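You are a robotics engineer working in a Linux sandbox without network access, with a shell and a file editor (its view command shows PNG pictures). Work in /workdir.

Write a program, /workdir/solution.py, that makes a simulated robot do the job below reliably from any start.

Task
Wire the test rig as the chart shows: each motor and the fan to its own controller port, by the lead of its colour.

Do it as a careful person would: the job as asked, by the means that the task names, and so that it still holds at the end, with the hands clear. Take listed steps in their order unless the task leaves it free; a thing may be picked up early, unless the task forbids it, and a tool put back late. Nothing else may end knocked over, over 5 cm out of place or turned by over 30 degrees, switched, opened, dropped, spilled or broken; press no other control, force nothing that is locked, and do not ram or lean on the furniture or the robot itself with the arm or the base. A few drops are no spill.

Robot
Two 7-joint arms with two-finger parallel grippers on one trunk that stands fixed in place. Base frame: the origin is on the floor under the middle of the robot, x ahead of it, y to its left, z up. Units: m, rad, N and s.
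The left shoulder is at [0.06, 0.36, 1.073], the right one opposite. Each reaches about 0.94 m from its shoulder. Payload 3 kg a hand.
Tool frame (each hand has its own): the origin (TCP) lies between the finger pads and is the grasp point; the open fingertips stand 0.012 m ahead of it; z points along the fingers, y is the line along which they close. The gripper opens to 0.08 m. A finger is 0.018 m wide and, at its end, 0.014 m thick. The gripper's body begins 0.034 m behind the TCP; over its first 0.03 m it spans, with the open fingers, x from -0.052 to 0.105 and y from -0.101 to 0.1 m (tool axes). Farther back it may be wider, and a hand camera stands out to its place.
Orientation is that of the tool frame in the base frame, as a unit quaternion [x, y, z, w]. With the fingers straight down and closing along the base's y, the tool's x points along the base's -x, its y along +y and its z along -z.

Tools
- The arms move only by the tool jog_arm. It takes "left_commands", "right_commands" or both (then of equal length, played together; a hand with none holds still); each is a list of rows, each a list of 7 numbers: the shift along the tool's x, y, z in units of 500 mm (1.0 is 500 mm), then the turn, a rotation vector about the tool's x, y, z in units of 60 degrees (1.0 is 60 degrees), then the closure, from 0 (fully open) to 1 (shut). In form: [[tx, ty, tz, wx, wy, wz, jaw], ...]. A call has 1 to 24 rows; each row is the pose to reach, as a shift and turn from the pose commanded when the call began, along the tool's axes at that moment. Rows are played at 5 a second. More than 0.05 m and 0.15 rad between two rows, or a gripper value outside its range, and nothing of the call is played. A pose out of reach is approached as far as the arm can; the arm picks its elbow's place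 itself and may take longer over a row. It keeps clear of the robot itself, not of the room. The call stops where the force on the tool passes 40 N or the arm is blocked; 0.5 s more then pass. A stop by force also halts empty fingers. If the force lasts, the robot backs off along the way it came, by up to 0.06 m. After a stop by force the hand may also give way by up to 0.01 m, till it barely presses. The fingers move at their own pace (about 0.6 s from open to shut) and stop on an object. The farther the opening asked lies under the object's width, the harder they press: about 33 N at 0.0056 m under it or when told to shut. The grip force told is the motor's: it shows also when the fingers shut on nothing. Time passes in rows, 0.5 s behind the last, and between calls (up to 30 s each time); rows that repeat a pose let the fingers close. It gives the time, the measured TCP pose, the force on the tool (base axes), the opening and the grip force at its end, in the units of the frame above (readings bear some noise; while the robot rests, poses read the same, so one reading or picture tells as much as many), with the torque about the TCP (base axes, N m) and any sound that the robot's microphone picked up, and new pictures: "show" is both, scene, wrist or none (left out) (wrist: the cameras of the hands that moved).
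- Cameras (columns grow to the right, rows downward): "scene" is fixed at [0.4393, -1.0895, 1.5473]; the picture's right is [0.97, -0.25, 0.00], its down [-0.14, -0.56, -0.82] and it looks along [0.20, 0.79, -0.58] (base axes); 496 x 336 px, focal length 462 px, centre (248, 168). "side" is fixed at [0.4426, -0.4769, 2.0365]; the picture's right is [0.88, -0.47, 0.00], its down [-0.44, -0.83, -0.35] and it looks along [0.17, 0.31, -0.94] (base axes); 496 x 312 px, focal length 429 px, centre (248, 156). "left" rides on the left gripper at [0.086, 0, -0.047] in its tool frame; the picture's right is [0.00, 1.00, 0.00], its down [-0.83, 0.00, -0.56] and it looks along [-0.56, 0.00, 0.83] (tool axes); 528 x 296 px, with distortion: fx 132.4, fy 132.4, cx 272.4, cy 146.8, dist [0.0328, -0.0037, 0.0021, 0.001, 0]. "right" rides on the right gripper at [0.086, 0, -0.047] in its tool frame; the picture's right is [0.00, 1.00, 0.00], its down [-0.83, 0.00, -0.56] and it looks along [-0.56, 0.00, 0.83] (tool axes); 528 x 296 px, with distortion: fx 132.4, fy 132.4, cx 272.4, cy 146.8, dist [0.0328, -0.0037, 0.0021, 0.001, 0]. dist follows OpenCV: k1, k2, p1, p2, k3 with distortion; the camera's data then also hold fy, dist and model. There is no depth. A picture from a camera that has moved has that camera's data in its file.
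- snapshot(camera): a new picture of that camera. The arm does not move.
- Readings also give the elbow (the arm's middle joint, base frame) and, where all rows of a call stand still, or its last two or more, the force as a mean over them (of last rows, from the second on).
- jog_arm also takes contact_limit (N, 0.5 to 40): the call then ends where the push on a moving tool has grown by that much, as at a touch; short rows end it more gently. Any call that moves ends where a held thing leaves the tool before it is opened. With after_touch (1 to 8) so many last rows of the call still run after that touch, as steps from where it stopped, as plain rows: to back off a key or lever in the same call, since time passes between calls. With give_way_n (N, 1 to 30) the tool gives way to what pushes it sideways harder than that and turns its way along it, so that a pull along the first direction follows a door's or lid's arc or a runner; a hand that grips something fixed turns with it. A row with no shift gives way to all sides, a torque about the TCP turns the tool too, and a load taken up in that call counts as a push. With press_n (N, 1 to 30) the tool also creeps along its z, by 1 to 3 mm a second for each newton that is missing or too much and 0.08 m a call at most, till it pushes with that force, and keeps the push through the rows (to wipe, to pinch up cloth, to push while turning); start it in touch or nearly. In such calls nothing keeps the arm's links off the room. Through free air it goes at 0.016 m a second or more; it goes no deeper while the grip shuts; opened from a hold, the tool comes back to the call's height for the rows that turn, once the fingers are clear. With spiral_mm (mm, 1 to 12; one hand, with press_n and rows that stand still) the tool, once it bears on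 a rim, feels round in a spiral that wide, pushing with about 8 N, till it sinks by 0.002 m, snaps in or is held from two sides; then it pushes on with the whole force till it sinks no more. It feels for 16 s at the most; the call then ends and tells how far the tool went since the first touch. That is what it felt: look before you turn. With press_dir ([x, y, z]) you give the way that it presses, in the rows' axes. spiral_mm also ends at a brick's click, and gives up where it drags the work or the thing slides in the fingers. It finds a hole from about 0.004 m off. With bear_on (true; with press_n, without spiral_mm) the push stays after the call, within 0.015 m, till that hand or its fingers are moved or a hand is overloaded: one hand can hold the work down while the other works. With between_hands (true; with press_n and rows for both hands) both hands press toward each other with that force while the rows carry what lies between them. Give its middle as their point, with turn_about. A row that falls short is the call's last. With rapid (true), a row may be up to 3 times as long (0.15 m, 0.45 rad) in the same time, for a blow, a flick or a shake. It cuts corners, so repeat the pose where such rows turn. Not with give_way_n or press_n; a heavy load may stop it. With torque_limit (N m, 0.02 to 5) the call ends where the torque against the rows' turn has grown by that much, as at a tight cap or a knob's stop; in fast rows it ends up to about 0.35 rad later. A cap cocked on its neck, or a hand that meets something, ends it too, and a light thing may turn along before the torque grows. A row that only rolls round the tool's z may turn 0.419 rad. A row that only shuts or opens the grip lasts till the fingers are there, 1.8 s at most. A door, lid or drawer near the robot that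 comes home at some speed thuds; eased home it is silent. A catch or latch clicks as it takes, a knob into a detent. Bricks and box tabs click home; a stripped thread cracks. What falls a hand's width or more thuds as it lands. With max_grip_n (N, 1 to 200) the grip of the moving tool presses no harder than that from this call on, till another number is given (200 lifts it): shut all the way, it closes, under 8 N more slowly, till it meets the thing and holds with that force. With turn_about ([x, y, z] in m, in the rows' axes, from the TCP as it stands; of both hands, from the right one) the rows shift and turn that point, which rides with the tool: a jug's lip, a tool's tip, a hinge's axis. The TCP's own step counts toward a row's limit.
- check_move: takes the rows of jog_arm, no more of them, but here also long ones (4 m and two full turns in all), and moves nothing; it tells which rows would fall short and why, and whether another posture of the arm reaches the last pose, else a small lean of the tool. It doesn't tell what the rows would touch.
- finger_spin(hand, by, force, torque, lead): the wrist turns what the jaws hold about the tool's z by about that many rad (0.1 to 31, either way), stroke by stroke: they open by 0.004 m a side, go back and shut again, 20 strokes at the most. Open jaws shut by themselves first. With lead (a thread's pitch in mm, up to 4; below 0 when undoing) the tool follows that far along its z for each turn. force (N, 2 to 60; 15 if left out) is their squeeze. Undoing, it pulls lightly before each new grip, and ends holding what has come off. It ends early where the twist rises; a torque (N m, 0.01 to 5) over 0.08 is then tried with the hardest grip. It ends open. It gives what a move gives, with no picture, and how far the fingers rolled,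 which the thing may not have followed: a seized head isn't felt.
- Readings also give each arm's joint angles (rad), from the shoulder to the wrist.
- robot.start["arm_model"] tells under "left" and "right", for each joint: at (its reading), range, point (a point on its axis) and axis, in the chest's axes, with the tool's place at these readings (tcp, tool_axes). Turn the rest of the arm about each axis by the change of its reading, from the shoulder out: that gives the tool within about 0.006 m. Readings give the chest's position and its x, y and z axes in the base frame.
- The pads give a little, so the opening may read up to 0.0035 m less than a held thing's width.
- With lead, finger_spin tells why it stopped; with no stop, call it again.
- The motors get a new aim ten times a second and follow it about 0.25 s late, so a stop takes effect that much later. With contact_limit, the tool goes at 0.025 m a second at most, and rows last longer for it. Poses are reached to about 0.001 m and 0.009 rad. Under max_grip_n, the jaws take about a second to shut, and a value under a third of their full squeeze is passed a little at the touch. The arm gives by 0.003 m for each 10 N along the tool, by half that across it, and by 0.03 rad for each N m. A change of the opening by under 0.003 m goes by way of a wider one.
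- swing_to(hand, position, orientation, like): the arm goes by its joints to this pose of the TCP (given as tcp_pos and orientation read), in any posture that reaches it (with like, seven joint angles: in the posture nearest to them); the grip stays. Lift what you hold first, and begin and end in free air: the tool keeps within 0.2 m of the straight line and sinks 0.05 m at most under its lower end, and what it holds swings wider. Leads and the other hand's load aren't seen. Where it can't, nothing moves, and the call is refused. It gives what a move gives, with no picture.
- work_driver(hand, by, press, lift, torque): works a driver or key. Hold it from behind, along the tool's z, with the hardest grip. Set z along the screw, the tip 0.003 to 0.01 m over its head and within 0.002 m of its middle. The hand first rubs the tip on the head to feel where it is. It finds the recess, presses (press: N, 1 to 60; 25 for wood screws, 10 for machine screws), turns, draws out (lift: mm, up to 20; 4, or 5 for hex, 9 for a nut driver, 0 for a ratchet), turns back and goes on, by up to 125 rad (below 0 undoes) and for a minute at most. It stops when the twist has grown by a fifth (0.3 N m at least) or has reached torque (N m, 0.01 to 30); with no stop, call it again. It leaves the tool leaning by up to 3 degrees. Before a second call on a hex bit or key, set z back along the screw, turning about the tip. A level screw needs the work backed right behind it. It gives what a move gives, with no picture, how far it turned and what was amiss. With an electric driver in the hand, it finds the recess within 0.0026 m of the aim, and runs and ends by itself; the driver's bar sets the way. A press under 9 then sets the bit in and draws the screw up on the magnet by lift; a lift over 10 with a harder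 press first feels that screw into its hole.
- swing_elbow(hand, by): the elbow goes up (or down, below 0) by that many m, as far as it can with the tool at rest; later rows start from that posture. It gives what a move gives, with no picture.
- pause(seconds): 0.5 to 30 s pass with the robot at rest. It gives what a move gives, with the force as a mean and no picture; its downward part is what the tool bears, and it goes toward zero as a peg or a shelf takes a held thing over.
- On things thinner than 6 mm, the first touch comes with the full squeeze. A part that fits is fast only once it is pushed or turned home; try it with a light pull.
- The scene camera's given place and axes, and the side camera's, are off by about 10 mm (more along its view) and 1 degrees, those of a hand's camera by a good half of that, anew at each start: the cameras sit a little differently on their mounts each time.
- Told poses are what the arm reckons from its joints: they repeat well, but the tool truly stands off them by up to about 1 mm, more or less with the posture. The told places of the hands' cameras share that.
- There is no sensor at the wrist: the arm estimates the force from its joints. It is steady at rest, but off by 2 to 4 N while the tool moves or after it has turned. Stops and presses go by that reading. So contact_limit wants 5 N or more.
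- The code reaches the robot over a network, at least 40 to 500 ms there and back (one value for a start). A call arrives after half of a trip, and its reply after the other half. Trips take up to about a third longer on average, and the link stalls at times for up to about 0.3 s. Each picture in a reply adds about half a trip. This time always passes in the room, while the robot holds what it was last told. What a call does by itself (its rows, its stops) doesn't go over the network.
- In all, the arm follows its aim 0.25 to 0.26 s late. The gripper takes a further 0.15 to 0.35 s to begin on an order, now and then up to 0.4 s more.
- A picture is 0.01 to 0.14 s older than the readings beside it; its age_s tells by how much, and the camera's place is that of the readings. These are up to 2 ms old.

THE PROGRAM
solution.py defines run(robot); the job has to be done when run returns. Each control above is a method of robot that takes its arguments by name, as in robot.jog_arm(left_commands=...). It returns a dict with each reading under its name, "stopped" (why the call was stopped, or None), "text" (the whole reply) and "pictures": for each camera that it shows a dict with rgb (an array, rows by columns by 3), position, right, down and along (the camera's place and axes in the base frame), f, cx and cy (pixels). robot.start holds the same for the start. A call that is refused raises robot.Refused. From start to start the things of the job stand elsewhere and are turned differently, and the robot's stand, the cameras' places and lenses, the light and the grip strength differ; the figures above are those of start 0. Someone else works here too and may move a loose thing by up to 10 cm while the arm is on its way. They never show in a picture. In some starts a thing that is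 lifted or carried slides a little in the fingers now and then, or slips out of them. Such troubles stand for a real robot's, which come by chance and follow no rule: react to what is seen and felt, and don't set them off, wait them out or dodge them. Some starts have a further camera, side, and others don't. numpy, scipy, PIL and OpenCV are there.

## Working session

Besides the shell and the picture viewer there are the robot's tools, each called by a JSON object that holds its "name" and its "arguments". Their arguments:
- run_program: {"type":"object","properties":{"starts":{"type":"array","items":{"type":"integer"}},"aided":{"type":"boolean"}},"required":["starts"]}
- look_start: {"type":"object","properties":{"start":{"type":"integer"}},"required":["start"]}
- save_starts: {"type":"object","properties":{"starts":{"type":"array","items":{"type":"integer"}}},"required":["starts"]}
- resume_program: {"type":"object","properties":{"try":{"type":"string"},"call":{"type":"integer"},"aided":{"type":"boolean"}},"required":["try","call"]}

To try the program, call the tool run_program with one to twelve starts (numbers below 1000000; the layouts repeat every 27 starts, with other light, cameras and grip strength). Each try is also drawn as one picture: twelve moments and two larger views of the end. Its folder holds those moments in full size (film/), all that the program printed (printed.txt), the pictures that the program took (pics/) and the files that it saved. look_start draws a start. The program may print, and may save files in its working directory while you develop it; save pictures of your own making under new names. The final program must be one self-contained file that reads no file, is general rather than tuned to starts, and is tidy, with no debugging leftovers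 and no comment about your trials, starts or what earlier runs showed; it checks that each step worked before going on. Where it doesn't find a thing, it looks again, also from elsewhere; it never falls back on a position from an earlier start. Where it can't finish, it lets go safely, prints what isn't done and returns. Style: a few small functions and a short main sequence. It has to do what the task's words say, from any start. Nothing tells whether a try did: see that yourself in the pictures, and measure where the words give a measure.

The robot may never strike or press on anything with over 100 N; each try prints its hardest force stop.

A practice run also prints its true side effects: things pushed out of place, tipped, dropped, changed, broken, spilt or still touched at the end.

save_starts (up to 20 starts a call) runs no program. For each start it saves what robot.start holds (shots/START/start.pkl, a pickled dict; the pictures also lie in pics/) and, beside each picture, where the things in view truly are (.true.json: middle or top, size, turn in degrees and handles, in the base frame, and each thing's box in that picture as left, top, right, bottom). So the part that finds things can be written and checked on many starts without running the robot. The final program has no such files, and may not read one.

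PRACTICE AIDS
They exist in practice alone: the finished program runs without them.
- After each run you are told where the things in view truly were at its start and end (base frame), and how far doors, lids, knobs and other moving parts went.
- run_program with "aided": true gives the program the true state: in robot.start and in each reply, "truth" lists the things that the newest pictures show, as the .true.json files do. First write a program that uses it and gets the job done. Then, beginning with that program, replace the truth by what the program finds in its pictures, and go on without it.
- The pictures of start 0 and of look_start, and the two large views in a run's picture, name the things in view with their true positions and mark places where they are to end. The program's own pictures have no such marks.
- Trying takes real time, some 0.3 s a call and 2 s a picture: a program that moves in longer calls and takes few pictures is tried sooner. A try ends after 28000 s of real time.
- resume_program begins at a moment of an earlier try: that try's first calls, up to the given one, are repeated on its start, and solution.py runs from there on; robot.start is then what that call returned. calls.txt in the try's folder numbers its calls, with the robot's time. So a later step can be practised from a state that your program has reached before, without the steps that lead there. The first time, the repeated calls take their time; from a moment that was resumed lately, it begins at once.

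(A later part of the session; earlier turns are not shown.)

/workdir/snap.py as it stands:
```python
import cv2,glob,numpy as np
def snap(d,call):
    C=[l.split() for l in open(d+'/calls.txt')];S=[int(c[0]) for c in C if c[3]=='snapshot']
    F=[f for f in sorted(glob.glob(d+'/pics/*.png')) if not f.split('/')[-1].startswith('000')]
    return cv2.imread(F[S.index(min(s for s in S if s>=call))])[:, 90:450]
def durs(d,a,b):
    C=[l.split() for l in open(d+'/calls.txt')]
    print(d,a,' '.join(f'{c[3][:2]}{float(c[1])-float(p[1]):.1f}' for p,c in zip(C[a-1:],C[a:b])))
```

View /workdir/runs/046_start326/film.png

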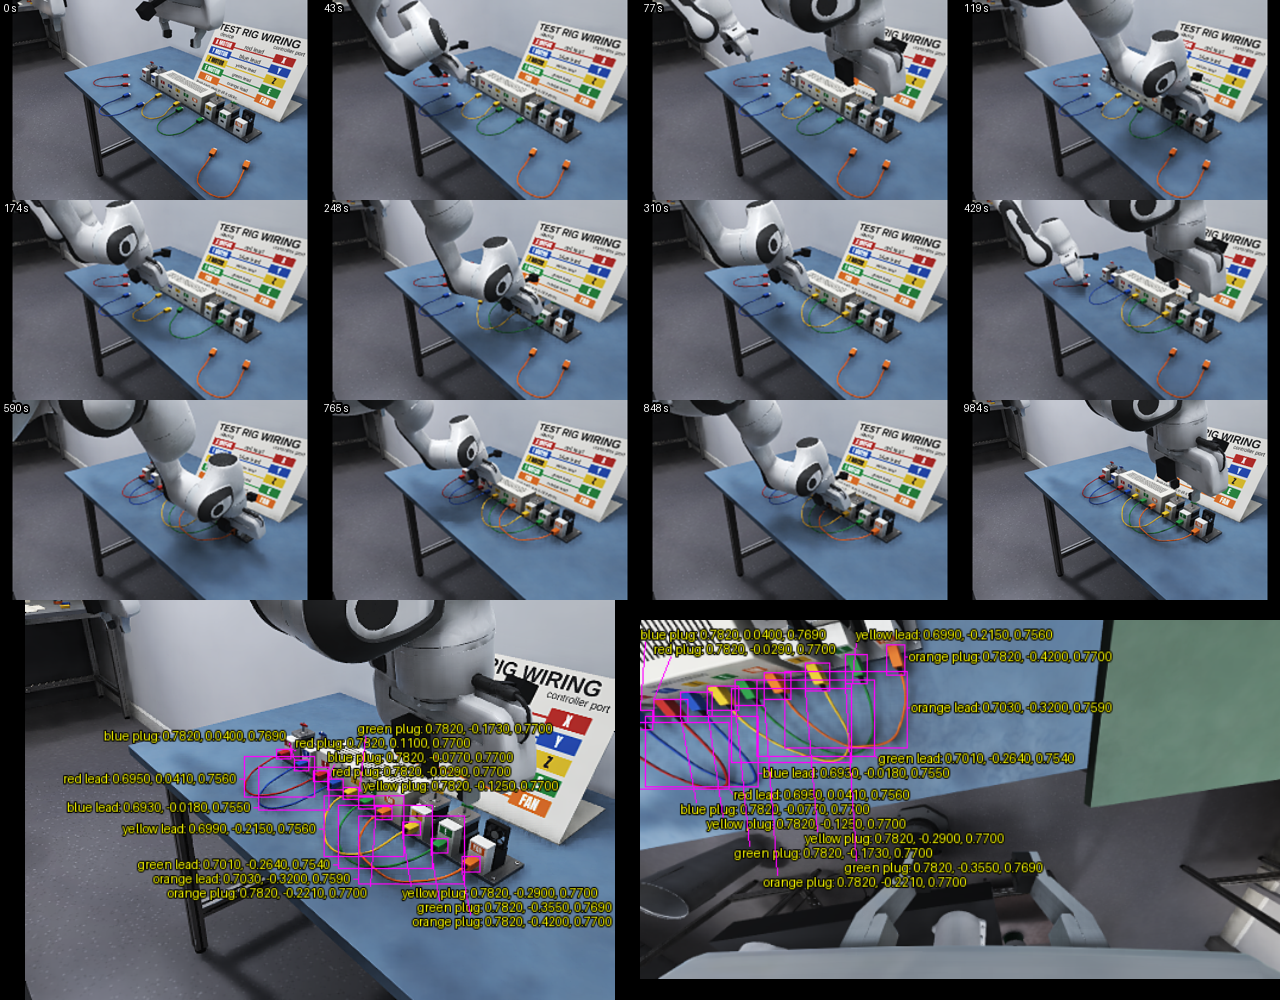

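```bash
cd /workdir && sed -n 520,960p solution.py
```

```text
    def __init__(self, robot, name):
        start = robot.start
        self.robot, self.name = robot, name
        self.side = 1 if name == "left" else -1
        chest = Pose(start["chest position"], np.array(start["chest axes"]).T)
        self.linkage = Linkage(start["arm_model"][name], chest)
        self.mount, self.rig, self.posture = np.zeros(6), None, None
        self.read(start)
        self.opening = self.width

    def read(self, reply):
        self.reply = reply
        self.pose = Pose(reply[self.name + "_tcp_pos"],
                         Rotation.from_quat(reply[self.name + "_orientation"]).as_matrix())
        self.joints = np.array(reply[self.name + "_joint angles"])
        self.width = reply[self.name + "_gripper_width"]
        self.heard = "".join(line for line in reply["text"].splitlines() if line.startswith("heard"))

    def play(self, poses, **options):
        """Run the tool through the poses; False if the robot stopped it on the way."""
        closure = float(np.clip(1 - self.opening / 0.08, 0, 1))
        units = [0.5] * 3 + [np.pi / 3] * 3
        rows = [[*(self.pose.step_to(pose) / units).tolist(), closure] for pose in poses]
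        try:
            self.read(self.robot.jog_arm(**{self.name + "_commands": rows}, **options))
        except self.robot.Refused as refusal:
            raise Trouble("a move was refused") from refusal
        return not self.reply["stopped"]

    def move(self, *goals, step=0.04, dwell=0, **options):
        poses = []
        for start, goal in zip((self.pose,) + goals, goals):
            poses += way_points(start, goal, step)
        poses += poses[-1:] * dwell
        return all(self.play(poses[k:k + 24], **options) for k in range(0, len(poses), 24))

    def shift(self, by, **options):
        return self.move(self.pose.shifted(by), **options)

    def grip(self, opening):
        self.opening = opening
        self.play([self.pose] * 4)

    def swing(self, pose, like):
        """Go to a pose in a posture like the given one, or else straight there."""
        like = self.joints if like is None else like
        try:
            self.read(self.robot.swing_to(hand=self.name, position=pose.p.tolist(), like=like.tolist(),
                                          orientation=Rotation.from_matrix(pose.R).as_quat().tolist()))
        except self.robot.Refused:
            self.move(pose)

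    def look(self):
        return View(self.robot.snapshot(camera=self.name)["pictures"][self.name], self.mount)


# ---------------------------------------------------------------- survey

# Distance from the rig, share of the way from its end to its middle, height over the sockets, yaw, tilt.
SURVEY_STOPS = [(0.125, -0.1, 0.035, -0.3, 0.6), (0.115, 0.05, 0.02, 0, 0.55), (0.11, 0.33, 0.02, 0, 0.5),
                (0.115, 0.67, 0.02, 0, 0.6), (0.12, 1.0, 0.02, 0, 0.7), (0.10, 0.7, 0.03, 0.7, 0.5),
                (0.085, 0.3, 0.07, 0.4, 0.25)]


def park_pose(arm):
    return hand_pose([0.58, 0.50 * arm.side, 1.02], 0.2 * arm.side, 0.2)


def watch_pose(arm, x=0.63, y=0.17, tilt=0.35):
    return hand_pose([x, y * arm.side, 0.89], tilt=tilt)


def turn_camera_forward(arm):
    half_turn = [arm.pose.nudged([0, 0, 0, 0, 0, arm.side * np.pi * k / 9]) for k in range(1, 10)]
    arm.play(half_turn)
    arm.swing(park_pose(arm), arm.linkage.follow(arm.joints, park_pose(arm), easing=0.3))
    arm.posture = arm.linkage.follow(arm.joints, watch_pose(arm), easing=0.3)


def sweep(arm, views, retreat):
    """Find the rig from above, then take pictures of this arm's half of it from close by."""
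    try:
        for y in (0.08, 0.23, 0.38):
            arm.move(watch_pose(arm, 0.62 - 3 * retreat, y, 0.5), dwell=1)
            views.append(arm.look())
        rig = rough_rig(views[1:])
        end = rig.along[0 if arm.side > 0 else -1]
        middle = rig.frame.local([rig.frame.p[0], -0.04 * arm.side, 0])[1]
        for back, share, rise, yaw, tilt in SURVEY_STOPS:
            place = [-back - retreat, end + share * (middle - end), rise]
            arm.move(rig.frame @ hand_pose(place, yaw * arm.side, tilt), dwell=1)
            views.append(arm.look())
    finally:
        arm.move(arm.pose.shifted(0.08 * UP), park_pose(arm))


def survey(robot, arms):
    """Let each arm measure the sockets and its own camera, until two sockets of each colour are known."""
    views, doubts = {arm: [View(robot.start["pictures"][arm.name])] for arm in arms}, {}
    for arm in arms:
        turn_camera_forward(arm)
    for retreat in (0, 0.015, -0.01):
        try:
            for arm in arms:
                sweep(arm, views[arm], retreat)
                arm.mount, doubts[arm], arm.rig = calibrate(views[arm])
        except Trouble:
            continue
        left, right = arms[0].rig.joined(arms[1].rig), arms[1].rig.joined(arms[0].rig)
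        colours = left.colours[:len(HUES)] + right.colours[len(HUES):]     # each arm knows its own half best
        complete = len(left.seats) == len(right.seats) and sorted(colours) == sorted(2 * list(HUES))
        if complete and max(doubts.values()) < 0.0015:
            left.colours = right.colours = colours
            arms[0].rig, arms[1].rig = left, right
            return
    raise Trouble("not all the sockets could be found and measured")


# ---------------------------------------------------------------- finding the leads

FLAT = np.array([0.01, 0.01, 0.0003, 0.01, 0.01, 0.5])      # leeway of a plug that lies on the bench
PROPPED = np.array([0.01, 0.01, 0.005, 0.15, 0.3, 0.5])     # and of one that may rest on a cord


def loose_plugs(view, rig, filled, colour):
    """Score, distance and pose of each plug of the colour that the view shows on the bench."""
    for place in plug_candidates(view, colour, rig.rest_z):
        if not rig.hits(np.linspace(place, view.camera.p, 80), filled & rig.pair(colour)).any():
            pose, score = rough_plug(view, colour, place)
            yield score, np.linalg.norm(place - view.camera.p), pose


def best_plugs(sightings, count, least_score):
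    poses = []
    for score, _, pose in sorted(sightings, key=lambda sighting: sighting[1] - sighting[0]):
        if score > least_score and all(np.linalg.norm(pose.p - other.p) > 0.02 for other in poses):
            poses.append(pose)
    return poses[:count]


def filled_sockets(views, rig):
    """The sockets that show a plug of their colour."""
    top = lattice([-0.004, 0, 0.004], [-0.004, 0, 0.004], [0.005])
    return {number for number, (colour, seat) in enumerate(zip(rig.colours, rig.seats)) for view in views
            if abs(view.camera.p[1] - seat.p[1]) < 0.3 and view.shows([colour], seat.place(top)).mean() > 0.7}


def crossing(lines):
    """The point nearest to some lines, each given by two points."""
    rays = [(end - start) / np.linalg.norm(end - start) for start, end in lines]
    across = [1.0001 * np.eye(3) - np.outer(ray, ray) for ray in rays]
    return np.linalg.solve(sum(across), sum(a @ end for a, (_, end) in zip(across, lines)))


def measure_plug(views, rig, filled, colour, expected):
    """The exact pose of the plug that close views show near the expected place."""
    sightings, lines = [], []
    for view in views:
        near = [(score, 20 * np.linalg.norm(pose.p - expected), pose)
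                for score, _, pose in loose_plugs(view, rig, filled, colour)
                if np.linalg.norm(pose.p - expected) < 0.045]
        sightings += near
        lines += [(view.camera.p, pose.p) for pose in best_plugs(near, 1, 1.0)]
    if not lines:
        raise Trouble(f"the {colour} plug is no longer there")
    flat, = best_plugs(sightings, 1, 1.0)
    raised = Pose(crossing(lines), flat.R)
    plug, misfit = fit_plug(views, colour, raised if 0.003 < raised.p[2] - rig.rest_z < 0.05 else flat, PROPPED)
    pitch = -np.arcsin(plug.R[2, 0])
    if abs(pitch) < 0.1 and plug.p[2] < rig.rest_z + 0.0025:
        (plug, misfit), pitch = fit_plug(views, colour, flat, FLAT), 0
    height = max(plug.p[2], rig.rest_z + 0.0125 * abs(pitch))
    plug = Pose([*plug.p[:2], height], turn(plug.yaw * UP) @ turn([0, pitch, 0]))
    if misfit > 0.7 and len(lines) == len(views):
        return raised
    if misfit > 0.7 or any(np.linalg.norm(seat.p - plug.p) < 0.008 for seat in rig.seats):
        raise Trouble(f"what was seen is no loose {colour} plug")
    return plug


def close_views(arm, plug):
    """Three views of a plug and the cord behind it, the last one from straight above."""
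    views = []
    for back, aside in ((0.10, 0.055), (0.10, -0.05), (0.058, 0)):
        arm.move(hand_pose(plug.place([-0.012, 0, 0]) + [-back, aside * arm.side, 0.062]), dwell=1)
        views.append(arm.look())
    return views


def covering(view, colour, plug):
    """The share of the plug's top that other leads cover."""
    top = lattice(np.arange(-0.012, 0.02, 0.001), np.arange(-0.006, 0.0061, 0.001), [0.008])
    return view.shows(set(HUES) - {colour}, plug.place(top)).mean()


def trace_lead(views, rig, colour, plug, length):
    """A point for each millimetre from a plug's nose back along its cord, as far as that is seen."""
    images = [cv2.GaussianBlur(np.maximum(view.lead(colour), view.masks[colour]), (0, 0), 1.2) for view in views]
    _, sideways, upward = lattice([0], np.linspace(-0.24, 0.24, 7), [-0.1, 0, 0.1]).T[..., None]
    paths, scores = plug.place(lattice(np.linspace(0.02, -0.02, 9), [0], [0]))[None], np.zeros((1, 1))
    while 0.005 * paths.shape[1] < length:
        ahead = (paths[:, -1:] - paths[:, -2:-1]) / 0.005
        ways = ahead + sideways * np.cross(UP, ahead) + upward * UP
        points = paths[:, -1:] + 0.005 * ways / np.linalg.norm(ways, axis=2, keepdims=True)
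        points[..., 2] = np.maximum(points[..., 2], rig.rest_z - 0.0045)
        weights = [view.sees(points) / np.sum((points - view.camera.p) ** 2, axis=2) for view in views]
        gains = sum(w * view.sample(image, points) for w, view, image in zip(weights, views, images))
        totals = (scores[:, -1:] + gains / (sum(weights) + 1e-6) - 0.12
                  - (2 * sideways ** 2 + 3 * upward ** 2).T - 4 * (points[..., 2] - rig.rest_z))
        kept, way = np.divmod(np.argsort(-totals.ravel())[:400], len(sideways))
        paths = np.concatenate([paths[kept], points[kept, way, None]], 1)
        scores = np.c_[scores[kept], totals[kept, way]]
    path = paths[0, :12 + scores[0].argmax()]
    return np.linspace(path[:-1], path[1:], 5, endpoint=False, axis=1).reshape(-1, 3)


def nearest_pair(first, second):
    """The least distance between two rows of points, and where in each row it is."""
    gaps = np.linalg.norm(first[:, None] - second, axis=2)
    return gaps.min(), np.unravel_index(gaps.argmin(), gaps.shape)


def lies_on(views, upper, lower):
    """Whether two traced leads cross, with more of the first one's colour showing there."""
    place = upper[nearest_pair(upper, lower)[1][0]]
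    view = min(views, key=lambda view: np.linalg.norm(view.camera.p - place) - view.sees(place))
    gap, indices = nearest_pair(view.project(upper), view.project(lower))
    bench = np.median(cv2.getRectSubPix(view.rgb, (25, 25), view.project(place)), axis=(0, 1))
    seen, looks = [], []
    for trace, k in zip((upper, lower), indices):
        rgb = view.sample(view.rgb, trace[None])[0] - bench
        seen.append(rgb[k])
        looks.append(1 - bench if k < 8 else np.median(rgb[8:33], axis=0) if k < 33
                     else -0.6 * bench if k < 44 else np.median(rgb[k - 14:k + 22], axis=0))
    shares = np.linalg.lstsq(np.r_[np.transpose(looks), [[0.03, -0.03]]], np.r_[np.mean(seen, 0), 0], rcond=None)[0]
    return gap < 1 and shares[0] > shares[1]


def passes_under(views, colour, trace):
    """The lengths along a traced lead at which the views agree that another one hides it, and that one's colour."""
    in_view = np.array([view.sees(trace) for view in views])
    covered = np.array([view.sample(view.others(colour) & (1 - view.masks[colour]), trace[None])[0] for view in views])
    covered = cv2.morphologyEx(covered & in_view, cv2.MORPH_OPEN, np.ones((1, 3)))
    agreed = covered.any(0) & (cv2.dilate(covered, np.ones((1, 41))) | ~in_view).all(0)
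    shares = {name: sum(view.sample(cv2.blur(np.float32(view.masks[name]), (11, 11)), trace[None])[0] for view in views)
              for name in HUES if name != colour}
    return {0.001 * k: max(shares, key=lambda name: shares[name][k]) for k in np.flatnonzero(agreed)}


def other_leads(views, rig, colour, around):
    """Points on the other leads around a place, one for each square of 2 mm that they cover."""
    span, heights = np.arange(-0.12, 0.12, 0.002), rig.rest_z + np.arange(-0.016, 0.06, 0.003)
    columns = lattice(around[0] + span, around[1] + span, heights).reshape(-1, len(heights), 3)
    seen = np.array([[view.sample(view.masks[name], columns) for view in views] for name in HUES])
    taken = np.all(seen.any(0) | [~view.sees(columns) for view in views], axis=0)
    solid = (seen[[name != colour for name in HUES]].sum(1) >= 2) & taken
    points = np.einsum("lch,chk->lck", solid, columns)[solid.any(2)]
    points /= solid.sum(2, keepdims=True)[solid.any(2)]
    return points[points[:, 2] > rig.rest_z - 0.01]


# ---------------------------------------------------------------- which plug goes where

# Costs are counted roughly in extra steps that the job would take.
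UPSET_COST = 3.0                    # of lifting a lead that another one lies on
ASIDE_COST = 1.3                    # of laying a plug aside


def place_on(cord, length):
    """The level pose that far along a cord, facing the way back to its beginning."""
    run = np.r_[0, np.cumsum(np.linalg.norm(np.diff(cord, axis=0), axis=1))]
    before, here, after = np.transpose([np.interp(length + np.array([-0.005, 0, 0.005]), run, x) for x in cord.T])
    dx, dy, _ = before - after
    return Pose(here, turn(np.arctan2(dy, dx) * UP))


def cord_between(first, second):
    """Points along the cord of a lead whose plugs have these poses, and the length that it lacks."""
    t = np.linspace(0, 1, 40)[:, None]
    weights = np.hstack([(1 - t) ** 3, 3 * t * (1 - t) ** 2, 3 * t * t * (1 - t), t ** 3])
    curves = [weights @ np.r_[first.place([[-PLUG_NOSE, 0, 0], [-reach, 0, 0]]),
                              second.place([[-reach, 0, 0], [-PLUG_NOSE, 0, 0]])]
              for reach in np.arange(0.08, 0.3, 0.01)]
    spare = CORD_LENGTH - np.linalg.norm(np.diff(curves, axis=1), axis=2).sum(1)
    return curves[abs(spare).argmin()], max(0, -spare[0])


@cache
def loop_of(rig, colour):
    """The outline from above of the loop that a lead makes when it is wired."""
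    first, second = (rig.seats[number] for number in rig.pair(colour))
    points = [first.place([0.05, 0, 0]), *cord_between(first, second)[0], second.place([0.05, 0, 0])]
    return np.float32([point[:2] for point in points])


def enclosure(rig, colour, plug):
    """From 0 to 1, how far a plug on the bench lies within a lead's loop."""
    ends = plug.place([[-PLUG_NOSE, 0, 0], [PLUG_NOSE, 0, 0]])[:, :2]
    depth = max(cv2.pointPolygonTest(loop_of(rig, colour), end, True) for end in ends)
    return np.interp(depth, [-0.025, 0.015], [0, 1])


@dataclass(eq=False)
class Errand:
    """A loose plug with its socket and the pose of the lead's other plug."""

    rig: Rig
    socket: int
    plug: Pose
    partner: Pose
    aside: bool = False                     # it is only to be laid out of the other leads' way
    hidden: bool = False                    # it is to be found and drawn out by its cord
    trace: np.ndarray = None
    unseen: float = 0.0                     # length of the lead ahead of the trace
    lies_on: set = field(default_factory=set)

    @property
    def colour(self):
        return self.rig.colours[self.socket]

    @property
    def side(self):
        return 1 if self.socket == min(self.rig.pair(self.colour)) else -1

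    def follow_cord(self, views):
        """Trace the cord from the plug, or from the other plug up to where a hidden one must be."""
        if self.hidden:
            self.trace = trace_lead(views, self.rig, self.colour, self.partner, LEAD_LENGTH)[::-1]
            self.plug, self.unseen = place_on(self.trace, PLUG_NOSE), LEAD_LENGTH - 0.001 * len(self.trace)
        else:
            self.trace = trace_lead(views, self.rig, self.colour, self.plug, 0.21)

    def twist(self, place):
        """How much too near the other plug, or how far past it, this place would bring the plug."""
        return max(0, 0.08 + self.side * place.local(self.partner.p)[1])

    def link_cost(self, other):
        """The cost of bringing the plug up from under the other lead and over to its socket.

        Unless that lies within the other's loop, the two get linked, the tighter the farther apart they end."""
        own, theirs = (self.rig.along[list(self.rig.pair(colour))] for colour in (self.colour, other))
        outside = not theirs.min() < self.rig.along[self.socket] < theirs.max()
        return 0.5 * outside + 30 * max(0, own.min() - theirs.max(), theirs.min() - own.max())

    def hindrance(self, other, place=None):
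        """The cost of wiring the other lead while the plug lies where it is, or at that place."""
        return enclosure(self.rig, other, place or self.plug) * (1 + self.link_cost(other))

    def hinders(self, other):
        return 0 if other == self.colour else self.hindrance(other) + UPSET_COST * (other in self.lies_on)

    def nuisance(self, place, cord, rivals):
        """How much the plug and its cord would be in the rival plugs' way there."""
        return sum(self.hindrance(rival.colour, place) + UPSET_COST * (nearest_pair(cord, rival.trace[::4])[0] < 0.012)
                   for rival in rivals)


def errands_for(rig, filled, colour, plugs):
    """Pair the loose plugs of a lead with its empty sockets, left with left."""
    pair = rig.pair(colour)
    leftward = sum((plug.R[:, 1] for plug in plugs), rig.frame.R[:, 1])
    plugs = sorted(plugs, key=lambda plug: -plug.p @ leftward)
    ends = plugs + [rig.seats[number] for number in pair & filled]
    return [Errand(rig, *facts) for facts in zip(sorted(pair - filled), plugs, ends[::-1])]


def resting_places(errand, views, used, rivals):
    """Spots for the plug, the best first: beside the lead's other plug, not yet used and free of cords.

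    With rivals, only spots where it is clearly less in their way than it is now."""
    rig = errand.rig
    room = lattice(np.arange(-0.045, 0.03, 0.003), np.arange(-0.024, 0.025, 0.003), [0.004])
    beside = rig.frame.local(errand.partner.p)[1] + 0.11 * errand.side
    wanted = np.clip(rig.along[errand.socket], beside - 0.03, beside + 0.03)
    bearable = errand.nuisance(errand.plug, errand.trace[:190:8], rivals) - 1 if rivals else 0
    spots = []
    for back, aside in product(np.arange(0, 0.1, 0.015), np.arange(-0.15, 0.151, 0.015)):
        spot = Pose([*rig.frame.place([-0.08 - back, wanted + aside, 0])[:2], rig.rest_z + 0.002], rig.frame.R)
        cord, lack = cord_between(spot, errand.partner)
        nuisance = errand.nuisance(spot, np.r_[[spot.p], cord[:20]], rivals)
        if nuisance <= bearable and errand.twist(spot) < 0.025:
            points = np.r_[spot.place(room), np.linspace(cord[:19], cord[1:20], 8).reshape(-1, 3)]
            clutter = np.mean([view.shows(set(HUES) - {errand.colour}, points) for view in views])
            way = np.hypot(back, aside) + 0.3 * np.linalg.norm(spot.p - errand.plug.p)
            way += 0.04 * sum(np.linalg.norm(spot.p - other.p) < 0.025 for other in used)
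            spots.append((0.7 * clutter + 3 * (lack + errand.twist(spot)) + way + 0.05 * nuisance, spot))
    return [spot for _, spot in sorted(spots, key=lambda pair: pair[0])]


# ---------------------------------------------------------------- how to take a plug

FINGERTIPS = lattice([-0.009, 0.009], [-0.022, 0.022], [0.012])
HAND = np.concatenate([lattice([-0.009, 0, 0.009], np.linspace(-0.025, 0.025, 7), [0.012, 0.004, -0.004, -0.012]),
                       lattice([-0.021, 0, 0.021], np.linspace(-0.102, 0.102, 21), [-0.034, -0.05]),
                       lattice([-0.052], [-0.03, 0, 0.03], [-0.05]),
                       lattice([0.072, 0.108], [-0.022, 0.022], [-0.04])])
STANCES = [(0, TILT, 0), (0, 0, 0), (np.pi, 0, 0), (0, TILT, -0.2), (0, TILT, 0.2)]    # yaw, tilt, roll
SKEWS = (0, -0.2, 0.2, -0.4, 0.4)
ENTRIES = [(0, 0), (0, 0.02), (0, -0.02), (-0.025, 0), (0, 0.035), (0, -0.035)]


def grip_pose(clearance, yaw=0.0, tilt=TILT, roll=0.0):
    """The hand in the frame of a plug, with the fingertips that far over the bench."""
    hand = hand_pose([-0.0095 * np.sin(tilt), 0, 0], yaw, tilt, roll)
    return hand.shifted((clearance - PLUG_HEIGHT / 2 - hand.place(FINGERTIPS)[:, 2].min()) * UP)


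# The hold that puts a plug in; its fingertips pass over a cord that lies beside the plug.
HOLD = grip_pose(0.0045)


class Grip:
    """A way to take a plug, by its body or by the cord that far behind its middle.

    Fingers that are set askew turn the plug into line as they shut. Where other cords hang over the
    place, the fingers come down at an entry beside it and go in low. They leave low too: by the entry,
    or else by a pull that draws the plug out from under those cords."""

    def __init__(self, plug, place, behind=0.0, stance=STANCES[0], skew=0.0, entry=(0, 0), pull=0.0):
        self.behind = behind
        self.can_plug_in = not behind and stance == STANCES[0]
        self.hold = grip_pose(0.0015 if behind or stance[2] else 0.0045, *stance)
        self.hand = place @ Pose(R=turn(skew * UP)) @ self.hold
        self.opening = (0.013 if behind else 0.022) + 0.02 * abs(skew)
        self.entry = turn((place.yaw + skew) * UP) @ [*entry, 0]
        self.exit = pull * (place.p - plug.p) * [1, 1, 0] / behind if pull else self.entry
        self.skim = 0.012 * (1 + abs(place.R[2, 0])) if entry[1] else 0.003
        self.way_in = [self.hand.shifted(self.skim * UP + by) for by in (self.entry, 0)]
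        self.way_out = [self.hand.shifted(0.003 * UP + by) for by in (0, self.exit)] if pull else self.way_in[::-1]
        self.load = np.linspace(place.p, plug.place([PLUG_NOSE - 0.004, 0, 0]), 12)
        self.effort = (5 * behind + abs(skew) + (20 * np.hypot(*entry)) ** 2 + 3 * pull
                       + 0.1 * stance[0] + 0.5 * (TILT - stance[1]) + 3 * abs(stance[2]))

    def clutter(self, others):
        """How much the other leads, given as points, are in the way of the fingers and of what they lift."""
        tips = self.hand.place(FINGERTIPS)
        sole = Pose([*tips.mean(0)[:2], tips[:, 2].min()], turn(self.hand.yaw * UP))
        size = np.array([0.013, self.opening / 2 + 0.016])
        at_grip, at_entry, at_exit = (np.clip((size - abs(sole.local(others - by)[:, :2])).min(1) / 0.005, 0, 1)
                                      for by in (0, self.entry, 0.7 * self.exit))
        gaps = np.linalg.norm(((others - self.exit)[:, None] - self.load)[..., :2], axis=2).min(1)
```

```bash
cd /workdir && sed -n 960,1382p solution.py
```

```text
        gaps = np.linalg.norm(((others - self.exit)[:, None] - self.load)[..., :2], axis=2).min(1)
        rise = others[:, 2] - sole.p[2]
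        pinched = np.interp(rise, [-0.002, 0.002, self.skim + 0.002, self.skim + 0.005], [0.1, 1, 1, 0.1])
        lifted = (gaps < 0.009) & (others[:, 2] > self.load[:, 2].mean())
        return (0.064 * at_grip @ pinched + 0.048 * at_entry @ (rise > self.skim - 0.002)
                + 0.008 * at_exit @ (rise > 0) + 0.08 * lifted.sum())

    def hand_for(self, spot, partner):
        """The pose of the hand that lays the plug on that spot."""
        if self.behind:
            place = place_on(cord_between(spot, partner)[0], self.behind - PLUG_NOSE)
            spot = Pose([*place.p[:2], spot.p[2]], place.R)
        return spot @ self.hold


def slack_pull(errand, place, behind, pull):
    """As much of a pull at this place of the cord as does not drag the lead's other plug."""
    pulls = np.linspace(0, pull, 12)
    spans = np.linalg.norm(place.p + np.outer(pulls / behind, place.p - errand.plug.p) - errand.partner.p, axis=1)
    return pulls[spans <= max(CORD_LENGTH + 0.01 - behind, spans[0])].max()


def grip_places(errand, views):
    """Places to take a lead: the pose, the distance behind the plug's middle, the pull that frees the
    plug from the rig and from cords that cross over it, and the cost of those that cross farther back."""
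    under = passes_under(views, errand.colour, errand.trace)
    at_rig = errand.rig.frame.local(errand.trace[0])[0] + 0.015

    def links(length):
        return 1.5 * sum(map(errand.link_cost, {colour for at, colour in under.items() if at > length}))

    if not errand.hidden:
        yield errand.plug, 0, 0, links(0.028)
    for length in (0.05, 0.06, 0.07, 0.085, 0.105, 0.125, 0.145, 0.165, 0.19):
        place, behind = place_on(errand.trace, length), errand.unseen + length - PLUG_NOSE
        stretch = place.place([[0.004, 0, 0], [-0.004, 0, 0]])
        sightings = sum((view.sees(stretch) & view.shows([errand.colour], stretch)).all() for view in views)
        if length + 0.01 < 0.001 * len(errand.trace) and sightings >= min(2, len(views)):
            place.p[2] = max(errand.rig.rest_z, place.p[2] - 0.002)
            pull = errand.unseen + max(0, at_rig, *(at + 0.01 for at in under if at < length))
            yield place, behind, slack_pull(errand, place, behind, pull), links(length)


def grips_on(errand, views):
    """Cost and grip for each sensible way to take the plug that the views show."""
    others = other_leads(views, errand.rig, errand.colour, errand.trace[:150].mean(0))
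    for (place, behind, pull, links), stance, skew in product(grip_places(errand, views), STANCES, SKEWS):
        least = np.inf
        for entry in ENTRIES:
            grip = Grip(errand.plug, place, behind, stance, skew * (1.8 if behind else 1), entry, pull)
            clutter = grip.clutter(others)
            if clutter < least:
                yield grip.effort + clutter + links, grip
            least = min(least, clutter)
            if clutter < 0.1:
                break


def can_visit(arm, filled, *hands):
    """Whether the arm can come down to each of these poses in turn without touching the rig."""
    if any(arm.rig.hits(hand.place(HAND), filled, 0.003).any() for hand in hands):
        return False
    path = [pose for hand in hands for pose in (hand.shifted(LIFT), hand, hand.shifted(LIFT))]
    return arm.linkage.follow(arm.joints, *path) is not None


# ---------------------------------------------------------------- handling a plug

def holds(arm, width):
    """Whether the fingers are shut on something of this width; their pads give by a millimetre."""
    return abs(arm.width + 0.001 - width) < 0.0011


def lower(arm, *way):
    """Come straight down to a pose and go on through further ones, gently; False if something is in the way."""
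    arm.move(way[0].shifted(0.02 * UP), step=0.015, dwell=1)
    arm.move(*way, step=0.004, dwell=1, contact_limit=8)
    return np.linalg.norm(arm.pose.p - way[-1].p) < 0.0035


def take(arm, grip, leeway=0.0):
    arm.opening = grip.opening + leeway
    arm.move(arm.pose.shifted(0.01 * UP), grip.hand.shifted(grip.entry + LIFT))
    down = lower(arm, *grip.way_in, grip.hand)
    if not down:
        raise Trouble("something is in the fingers' way")
    arm.grip(0)
    caught = 0.0012 < arm.width < 0.0045 if grip.behind else holds(arm, PLUG_WIDTH) or holds(arm, PLUG_HEIGHT)
    if not caught:
        raise Trouble("the fingers did not shut on the lead alone")


def carry(arm, *goals):
    width = arm.width
    if not arm.move(*goals, step=0.02, contact_limit=12) or arm.width < max(width / 3, 0.0006):
        raise Trouble("the plug was lost or held back on the way")


def lift_out(arm, grip):
    """Draw a gripped plug out from under other cords, then take it up and back, clear of the rig."""
    if grip.exit.any():
        arm.move(*grip.way_out, step=0.01, contact_limit=7)
    raised = Pose([*arm.pose.p[:2], grip.hand.p[2]] + LIFT, grip.hand.R)
    depth = arm.rig.frame.local(raised.p)[0]
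    carry(arm, raised, raised.shifted(-max(0, depth + 0.045) * arm.rig.frame.R[:, 0]))


def let_go(arm):
    """Open a little among the leads and wide above them; rising towards the rig slackens a caught cord."""
    arm.grip(max(arm.width + 0.002, 0.024))
    slack = np.clip(-0.07 - arm.rig.frame.local(arm.pose.p)[0], 0, 0.025) * arm.rig.frame.R[:, 0]
    arm.move(arm.pose.shifted(0.4 * LIFT), arm.pose.shifted(LIFT + slack), step=0.02)
    arm.grip(0.05)


def lay_down(arm, hand, way):
    """Put the plug on the bench; if it is held by its broad sides, tip it over that way to lie flat."""
    carry(arm, hand.shifted(LIFT))
    lower(arm, hand)
    if holds(arm, PLUG_HEIGHT):
        arm.grip(0.03)
        raised = arm.pose.shifted(0.006 * UP)
        arm.move(raised, raised.nudged([0, 0.028 * way, 0, 0, 0, 0]), step=0.005, contact_limit=8)
    let_go(arm)


def let_go_safely(arm):
    """Set down whatever the fingers hold, right where they are."""
    if arm.opening == 0 and arm.width > 0.001:
        drop = arm.pose.p[2] - arm.rig.rest_z - HOLD.p[2]
        arm.shift(-max(0, drop - 0.002) * UP, step=0.004, contact_limit=6)
    let_go(arm)


def withdraw(arm):
    arm.move(arm.pose.shifted(0.035 * UP), watch_pose(arm))
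    if abs(arm.joints - arm.posture).max() > 0.15:
        arm.swing(watch_pose(arm), arm.posture)


def sits_well(arm, colour):
    """Whether a plug of this colour lies between the fingers, with no other cord across it."""
    view = arm.look()
    plug = arm.pose @ HOLD.inverse()
    top = view.shows([colour], plug.place(lattice(np.linspace(-0.009, 0.009, 10), [-0.004, 0, 0.004], [0.0065])))
    return holds(arm, PLUG_WIDTH) and top.mean() > 0.25 and covering(view, colour, plug) < 0.1


def strain(arm, by):
    """Load the held plug along its socket, 3 N for each millimetre, and ease off; returns how far it went."""
    before, ahead = arm.pose.p, arm.rig.frame.R[:, 0]
    arm.shift(by * ahead, step=0.003, dwell=2)
    went = (arm.pose.p - before) @ ahead
    arm.shift((max(went, 0) - by) * ahead)
    return went


def has_latched(arm):
    """Try the held plug with a pull too light to undo its latch."""
    return strain(arm, -0.0023) > -0.001


def push_home(arm):
    """Feel the plug into the socket ahead of it; True if it clicks and stays."""
    for force in (20, 27):
        start, ahead = arm.pose.p, arm.rig.frame.R[:, 0] @ arm.pose.R
        arm.play([arm.pose] * 3, press_n=force, spiral_mm=5, press_dir=ahead.tolist())
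        if "snap" in arm.heard:
            return has_latched(arm)
        if np.linalg.norm(arm.pose.p - start) < 0.007:
            break
    return False


def plug_in(arm, errand):
    """Take the held plug to its socket; False if it is still in the hand afterwards."""
    hand, ahead = arm.rig.seats[errand.socket] @ HOLD, arm.rig.frame.R[:, 0]
    over = hand.shifted(0.024 * UP - 0.028 * ahead)
    carry(arm, over)
    if not sits_well(arm, errand.colour):
        return False
    arm.move(hand.shifted(0.002 * UP - 0.018 * ahead), hand.shifted(-0.012 * ahead), step=0.005, contact_limit=9)
    if arm.width > PLUG_WIDTH / 2 and arm.pose.p[2] < hand.p[2] + 0.003 and push_home(arm):
        let_go(arm)
        return True
    carry(arm, arm.pose.shifted(-0.014 * ahead), over)
    return False


def seating(arm, socket):
    """The angle by which the plug in a socket sags (0 if it is about level), and whether it is out of line."""
    seat = arm.rig.seats[socket]
    plug, misfit = fit_plug(close_views(arm, seat), arm.rig.colours[socket], seat, PROPPED)
    if misfit > 0.7:
        return 0, True
    sag = -seat.local(plug.place([-PLUG_NOSE, 0, 0]))[2] / (PLUG_NOSE + TIP[..., 0].mean())
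    return np.clip(sag, -0.14, 0.14) * (abs(sag) > 0.05), np.linalg.norm(plug.p - seat.p) > 0.002


def reject(arm):
    """Draw the held plug off its socket and give up this turn, so that it is put down and wired afresh."""
    carry(arm, arm.pose.shifted(-0.06 * arm.rig.frame.R[:, 0]))
    raise Trouble("the plug does not hold in its socket")


def reseat(arm, socket, missed_before):
    """Level a plug that is in its socket, press it home and try its latch; take it off if it only hangs there."""
    seat = arm.rig.seats[socket]
    place, below, tip = (seat @ Pose(p) for p in ([-0.002, 0, 0], [-0.005, 0, -0.008], [TIP[..., 0].mean(), 0, 0]))
    for _ in range(3):
        sag, out_of_line = seating(arm, socket)
        if out_of_line and missed_before:
            take(arm, Grip(below, below), leeway=0.022)
            reject(arm)
        take(arm, Grip(place, place))
        if sag:
            arm.move(tip.nudged([0, 0, 0, 0, sag, 0]) @ tip.inverse() @ arm.pose, dwell=2)
        strain(arm, 0.007)
        if not (has_latched(arm) or push_home(arm)):
            reject(arm)
        let_go(arm)
        if not sag:
            break


# ---------------------------------------------------------------- the job

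# Places (x, y outwards) to look from, one after the other, and the least score of a plug seen by then.
LOOKOUTS = [(0.63, 0.17, 1.2), (0.56, 0.20, 1.2), (0.66, 0.13, 1.2), (0.62, 0.36, 1.2), (0.59, 0.13, 0.95)]
MOST_STEPS, MOST_SETBACKS = 75, 9


class Job:
    """What is known of the wiring so far, and the choice of the next thing to do."""

    def __init__(self, arms):
        self.arms, self.rig = arms, arms[0].rig
        self.sockets = set(range(len(self.rig.seats)))
        self.filled, self.latched = set(), set()
        self.views, self.errands = [], []
        self.tries, self.setbacks, self.used_spots = Counter(), Counter(), defaultdict(list)
        self.bad_hands, self.laid_ready = [], None

    def look_over(self):
        """Find the filled sockets and the loose plugs, from further places while one is missing."""
        self.views, sightings, were_filled = [], defaultdict(list), self.filled
        for x, y, least_score in LOOKOUTS:
            for arm in self.arms:
                arm.move(watch_pose(arm, x, y))
                self.views.append(arm.look())
            self.filled = filled_sockets(self.views, self.rig) & set(self.tries)
            self.errands = []
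            for colour in HUES:
                for view in self.views[-2:]:
                    sightings[colour] += loose_plugs(view, self.rig, self.filled | were_filled, colour)
                plugs = best_plugs(sightings[colour], len(self.rig.pair(colour) - self.filled), least_score)
                self.errands += errands_for(self.rig, self.filled, colour, plugs)
            if len(self.errands) + len(self.filled) == len(self.sockets):
                break
        self.latched &= self.filled
        for errand in self.errands:
            errand.follow_cord(self.views[:2])
        for errand in self.errands:
            errand.lies_on = {rival.colour for rival in self.rivals(errand)
                              if lies_on(self.views[:2], errand.trace, rival.trace)}

    def view_of(self, errand):
        return min(self.views, key=lambda view: np.linalg.norm(view.camera.p - errand.plug.p))

    def rivals(self, errand):
        return [other for other in self.errands if other.colour != errand.colour]

    def obstacles(self, colour):
        return sum(errand.hinders(colour) for errand in self.errands)

    def wiring_cost(self, errand):
        """Wiring a plug now is bad where it would bury other plugs, drag other leads or twist its own."""
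        seat = self.rig.seats[errand.socket]
        cord, lack = cord_between(seat, errand.partner)
        gaps = np.array([nearest_pair(cord[:, :2], rival.plug.p[None, :2])[0] for rival in self.rivals(errand)])
        buries = any(np.linalg.norm(seat.local(other.plug.p)[:2] / [0.06, 0.04]) < 1
                     for other in self.errands if other.socket != errand.socket)
        to_others = self.obstacles(errand.colour) + 5 * buries + np.exp(-(gaps / 0.03) ** 2).sum()
        to_itself = 8 * lack + 20 * errand.twist(seat) + 5 * (errand.partner.p - errand.plug.p) @ seat.R[:, 0]
        begun = 2 * len(self.rig.pair(errand.colour) & self.filled) + (errand.socket == self.laid_ready)
        return to_others + to_itself - begun - 0.3 * len(errand.lies_on)

    def aside_cost(self, errand):
        """Laying a plug aside pays where it lies free and little else holds up the lead that it hinders."""
        rivals = self.rivals(errand)
        left_over = [self.obstacles(rival.colour) - errand.hinders(rival.colour)
                     for rival in rivals if errand.hinders(rival.colour) > 0.5]
        return (ASIDE_COST + 0.3 * min(left_over, default=30) + 2 * len(self.used_spots[errand.socket])
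                + UPSET_COST * sum(errand.colour in rival.lies_on for rival in rivals)
                + 10 * max(0, 0.12 + self.rig.seats[errand.socket].local(errand.plug.p)[0]))

    def cost(self, errand):
        """Drawing a plug out by its cord is the last resort, and the next thing after three setbacks."""
        if errand.hidden:
            cost = -5 if self.setbacks[errand.socket] % 4 == 3 else 100
        else:
            cost = 5 * covering(self.view_of(errand), errand.colour, errand.plug)
            cost += self.aside_cost(errand) if errand.aside else self.wiring_cost(errand)
        return cost + 0.25 * self.tries[errand.socket] ** 2

    def options(self):
        ends = {socket: self.rig.seats[socket] for socket in self.filled}
        for errand in self.errands:
            ends[errand.socket] = errand.plug
            yield from (errand, replace(errand, aside=True))
        for socket in self.sockets - self.filled:
            for other in self.rig.pair(self.rig.colours[socket]) & set(ends) - {socket}:
                yield Errand(self.rig, socket, None, ends[other], hidden=True)

    def find_spot(self, arm, errand, grip, spots):
        """The first good spot where the arm can lay the plug down with this grip, or None."""
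        for spot, share in product(spots[:1] + spots[5:60:10], (0.2, 0.5, 0.75)):
            spot = spot.nudged([0, 0, 0, 0, 0, share * errand.plug.yaw])
            if can_visit(arm, self.filled, grip.hand, grip.hand_for(spot, errand.partner)):
                return spot
        return None

    def plan(self, arm, errand, views):
        """A cost, a grip, whether the plug can go straight in with it, and a spot to lay it otherwise."""
        rivals = self.rivals(errand) if errand.aside else []
        spots = resting_places(errand, self.views[:2], self.used_spots[errand.socket], rivals)
        grips = []
        for cost, grip in grips_on(errand, views):
            failures = sum(np.linalg.norm(grip.hand.p - hand.p) < 0.008 for hand in self.bad_hands)
            grips.append((cost + failures + 0.7 * (not errand.aside and not grip.can_plug_in), grip))
        reachable = ((cost, grip) for cost, grip in sorted(grips, key=lambda pair: pair[0])
                     if can_visit(arm, self.filled, grip.way_in[0], grip.hand, grip.way_out[-1]))
        for cost, grip in islice(reachable, 12):
            spot = self.find_spot(arm, errand, grip, spots)
            straight_in = (grip.can_plug_in and not errand.aside
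                           and can_visit(arm, self.filled, grip.hand, arm.rig.seats[errand.socket] @ HOLD))
            if straight_in or spot:
                return cost + (not straight_in), grip, straight_in, spot or errand.plug
        return np.inf, None, False, None

    def choose(self):
        for errand in sorted(self.options(), key=self.cost):
            errand.follow_cord(self.views)
            middle = errand.plug.p[1] + self.rig.seats[errand.socket].p[1]
            costs = [self.plan(arm, errand, [self.view_of(errand)])[0] - 2 * arm.side * middle for arm in self.arms]
            if min(costs) < np.inf:
                arm = self.arms[np.argmin(costs)]
                return arm, replace(errand, rig=arm.rig)
        raise Trouble("no loose plug is in sight and within reach")

    def attend(self, arm, errand):
        """Put the plug in, or else lay it down out of the way or where that can be done next time."""
        views = close_views(arm, errand.plug)
        if not errand.hidden:
            errand.plug = measure_plug(views, arm.rig, self.filled, errand.colour, errand.plug.p)
        errand.follow_cord(views + self.views * errand.hidden)
        _, grip, straight_in, spot = self.plan(arm, errand, views)
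        if grip is None:
            raise Trouble(f"the {errand.colour} plug cannot be gripped")
        self.bad_hands.append(grip.hand)
        take(arm, grip)
        lift_out(arm, grip)
        self.bad_hands.pop()
        if straight_in and holds(arm, PLUG_WIDTH) and plug_in(arm, errand):
            self.filled.add(errand.socket)
            return
        lay_down(arm, grip.hand_for(spot, errand.partner), (-1) ** self.tries[errand.socket])
        self.used_spots[errand.socket].append(spot)
        self.laid_ready = None if errand.aside else errand.socket

    @contextmanager
    def turn_of(self, arm, socket):
        """Clear the way for one arm's work on a socket, and bring it back empty-handed whatever happens."""
        if self.tries.total() >= MOST_STEPS or self.setbacks[socket] >= MOST_SETBACKS:
            raise Trouble("too many tries have failed")
        self.tries[socket] += 1
        self.laid_ready = None
        for other in set(self.arms) - {arm}:
            other.move(park_pose(other))
        try:
            yield
            self.setbacks[socket] = 0
        except Trouble:
            self.setbacks[socket] += 1
            let_go_safely(arm)
        withdraw(arm)

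    def wire_one(self):
        self.latched.clear()
        arm, errand = self.choose()
        with self.turn_of(arm, errand.socket):
            self.attend(arm, errand)

    def try_latches(self):
        """Work on one lead can prise another's plug loose, so each is tried again once all are in."""
        for socket in sorted(self.filled - self.latched):
            arm = max(self.arms, key=lambda arm: arm.side * self.rig.seats[socket].p[1])
            with self.turn_of(arm, socket):
                reseat(arm, socket, missed_before=self.setbacks[socket] > 0)
                self.latched.add(socket)

    def undone(self):
        sockets = self.sockets - self.filled or self.sockets - self.latched
        return [colour for colour in HUES if self.rig.pair(colour) & sockets]


def run(robot):
    arms = [Arm(robot, "left"), Arm(robot, "right")]
    undone = list(HUES)
    try:
        survey(robot, arms)
        job = Job(arms)
        job.look_over()
        while undone := job.undone():
            if job.filled == job.sockets:
                job.try_latches()
            else:
                job.wire_one()
            job.look_over()
    except Trouble as trouble:
        print(f"Not wired: {', '.join(undone)} ({trouble}).")
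    for arm in arms:
        arm.move(park_pose(arm))
```

```bash
cd /workdir && cat > t_341.py <<'E'
from snap import *
d='runs/046_start341'
for a in (295,320,345,370,395): durs(d,a,a+15)
for dd,a in (('runs/046_start326',95),('runs/046_start329',218),('runs/046_start329',322),('runs/046_start338',342),('runs/046_start350',342),('runs/046_start350',293),('runs/046_start338',211),('runs/046_start344',268)): durs(dd,a,a+15)
ims=[snap(d,c) for c in (295,320,345,370,395,420)]
for i,c in zip(ims,(295,320,345,370,395,420)): pass
m=np.vstack([np.hstack(ims[:3]),np.hstack(ims[3:])])
cv2.imwrite('v/r341_last.png',cv2.resize(m,None,fx=1.4,fy=1.4,interpolation=cv2.INTER_CUBIC))
E=[cv2.resize(cv2.imread(sorted(glob.glob(x+'/film/*.png'))[-1]),(496,336)) for x in sorted(glob.glob('runs/046_*'))]
E+= [0*E[0]]*2
cv2.imwrite('v/r046_ends.png',np.vstack([np.hstack(E[k:k+4]) for k in (0,4,8)]))
E
python t_341.py
```

```text
runs/046_start341 295 jo5.0 jo1.2 jo3.9 jo1.9 jo2.1 jo2.2 jo2.3 jo1.3 jo2.1 jo1.8 jo1.4 jo2.0 jo1.9 sw2.2 jo3.2
runs/046_start341 320 jo4.6 jo1.1 jo3.9 jo1.9 jo2.0 jo2.3 jo1.8 jo1.4 jo2.1 jo1.9 jo1.3 jo2.1 jo2.2 sw1.9 jo2.5
runs/046_start341 345 jo4.6 jo1.3 jo2.4 jo1.9 jo4.5 jo2.6 jo3.6 jo1.3 jo1.9 jo2.0 jo1.3 jo1.7 jo2.1 sw2.6 jo3.3
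runs/046_start341 370 jo4.6 jo1.1 jo4.1 jo1.8 jo2.0 jo2.3 jo1.4 jo1.3 jo2.2 jo1.9 jo1.3 jo2.1 jo2.1 sw2.2 jo3.3
runs/046_start341 395 jo4.5 jo1.1 jo3.7 jo2.0 jo2.0 jo2.2 jo2.2 jo1.4 jo2.1 jo1.8 jo1.3 jo2.0 jo1.9 sw2.1 jo3.3
runs/046_start326 95 jo2.7 jo1.2 jo2.4 jo1.7 jo1.3 jo2.4 jo2.4 jo1.1 jo1.8 jo2.1 jo1.1 jo1.8 jo1.5 jo3.1 sn0.1
runs/046_start329 218 jo3.9 jo1.6 jo4.3 jo2.3 jo2.3 jo2.6 jo4.4 jo1.7 jo2.2 jo2.3 jo1.6 jo2.3 jo1.7 sw1.8 jo1.2
runs/046_start329 322 jo4.4 jo1.6 jo2.9 jo2.2 jo2.3 jo3.0 jo5.4 jo1.7 jo2.4 jo2.2 jo1.7 jo2.4 jo2.0 sw1.9 jo1.2
runs/046_start338 342 jo4.0 jo1.3 jo2.3 jo1.9 jo2.5 jo2.6 jo4.8 jo1.4 jo1.9 jo1.9 jo1.3 jo1.7 jo1.5 jo2.5 sn0.2
runs/046_start350 342 jo4.1 jo1.4 jo2.5 jo1.9 jo2.2 jo2.6 jo2.1 jo1.3 jo1.9 jo1.9 jo1.3 jo1.9 jo2.1 jo3.3 sn0.2
runs/046_start350 293 jo3.8 jo2.1 jo2.5 jo1.9 jo2.7 jo5.1 jo1.3 jo2.1 jo1.9 jo1.4 jo1.9 jo1.8 jo0.9 sn0.2 jo2.6
runs/046_start338 211 jo3.6 jo1.4 jo2.3 jo1.8 jo2.7 jo7.0 jo1.3 jo2.1 jo1.9 jo1.3 jo2.0 jo2.5 jo2.5 sn0.2 jo1.1
runs/046_start344 268 jo4.2 jo1.2 jo2.4 jo1.8 jo2.6 jo2.0 jo1.2 jo1.8 jo2.0 jo1.2 jo1.8 jo1.6 jo3.1 sn0.1 jo0.9
```

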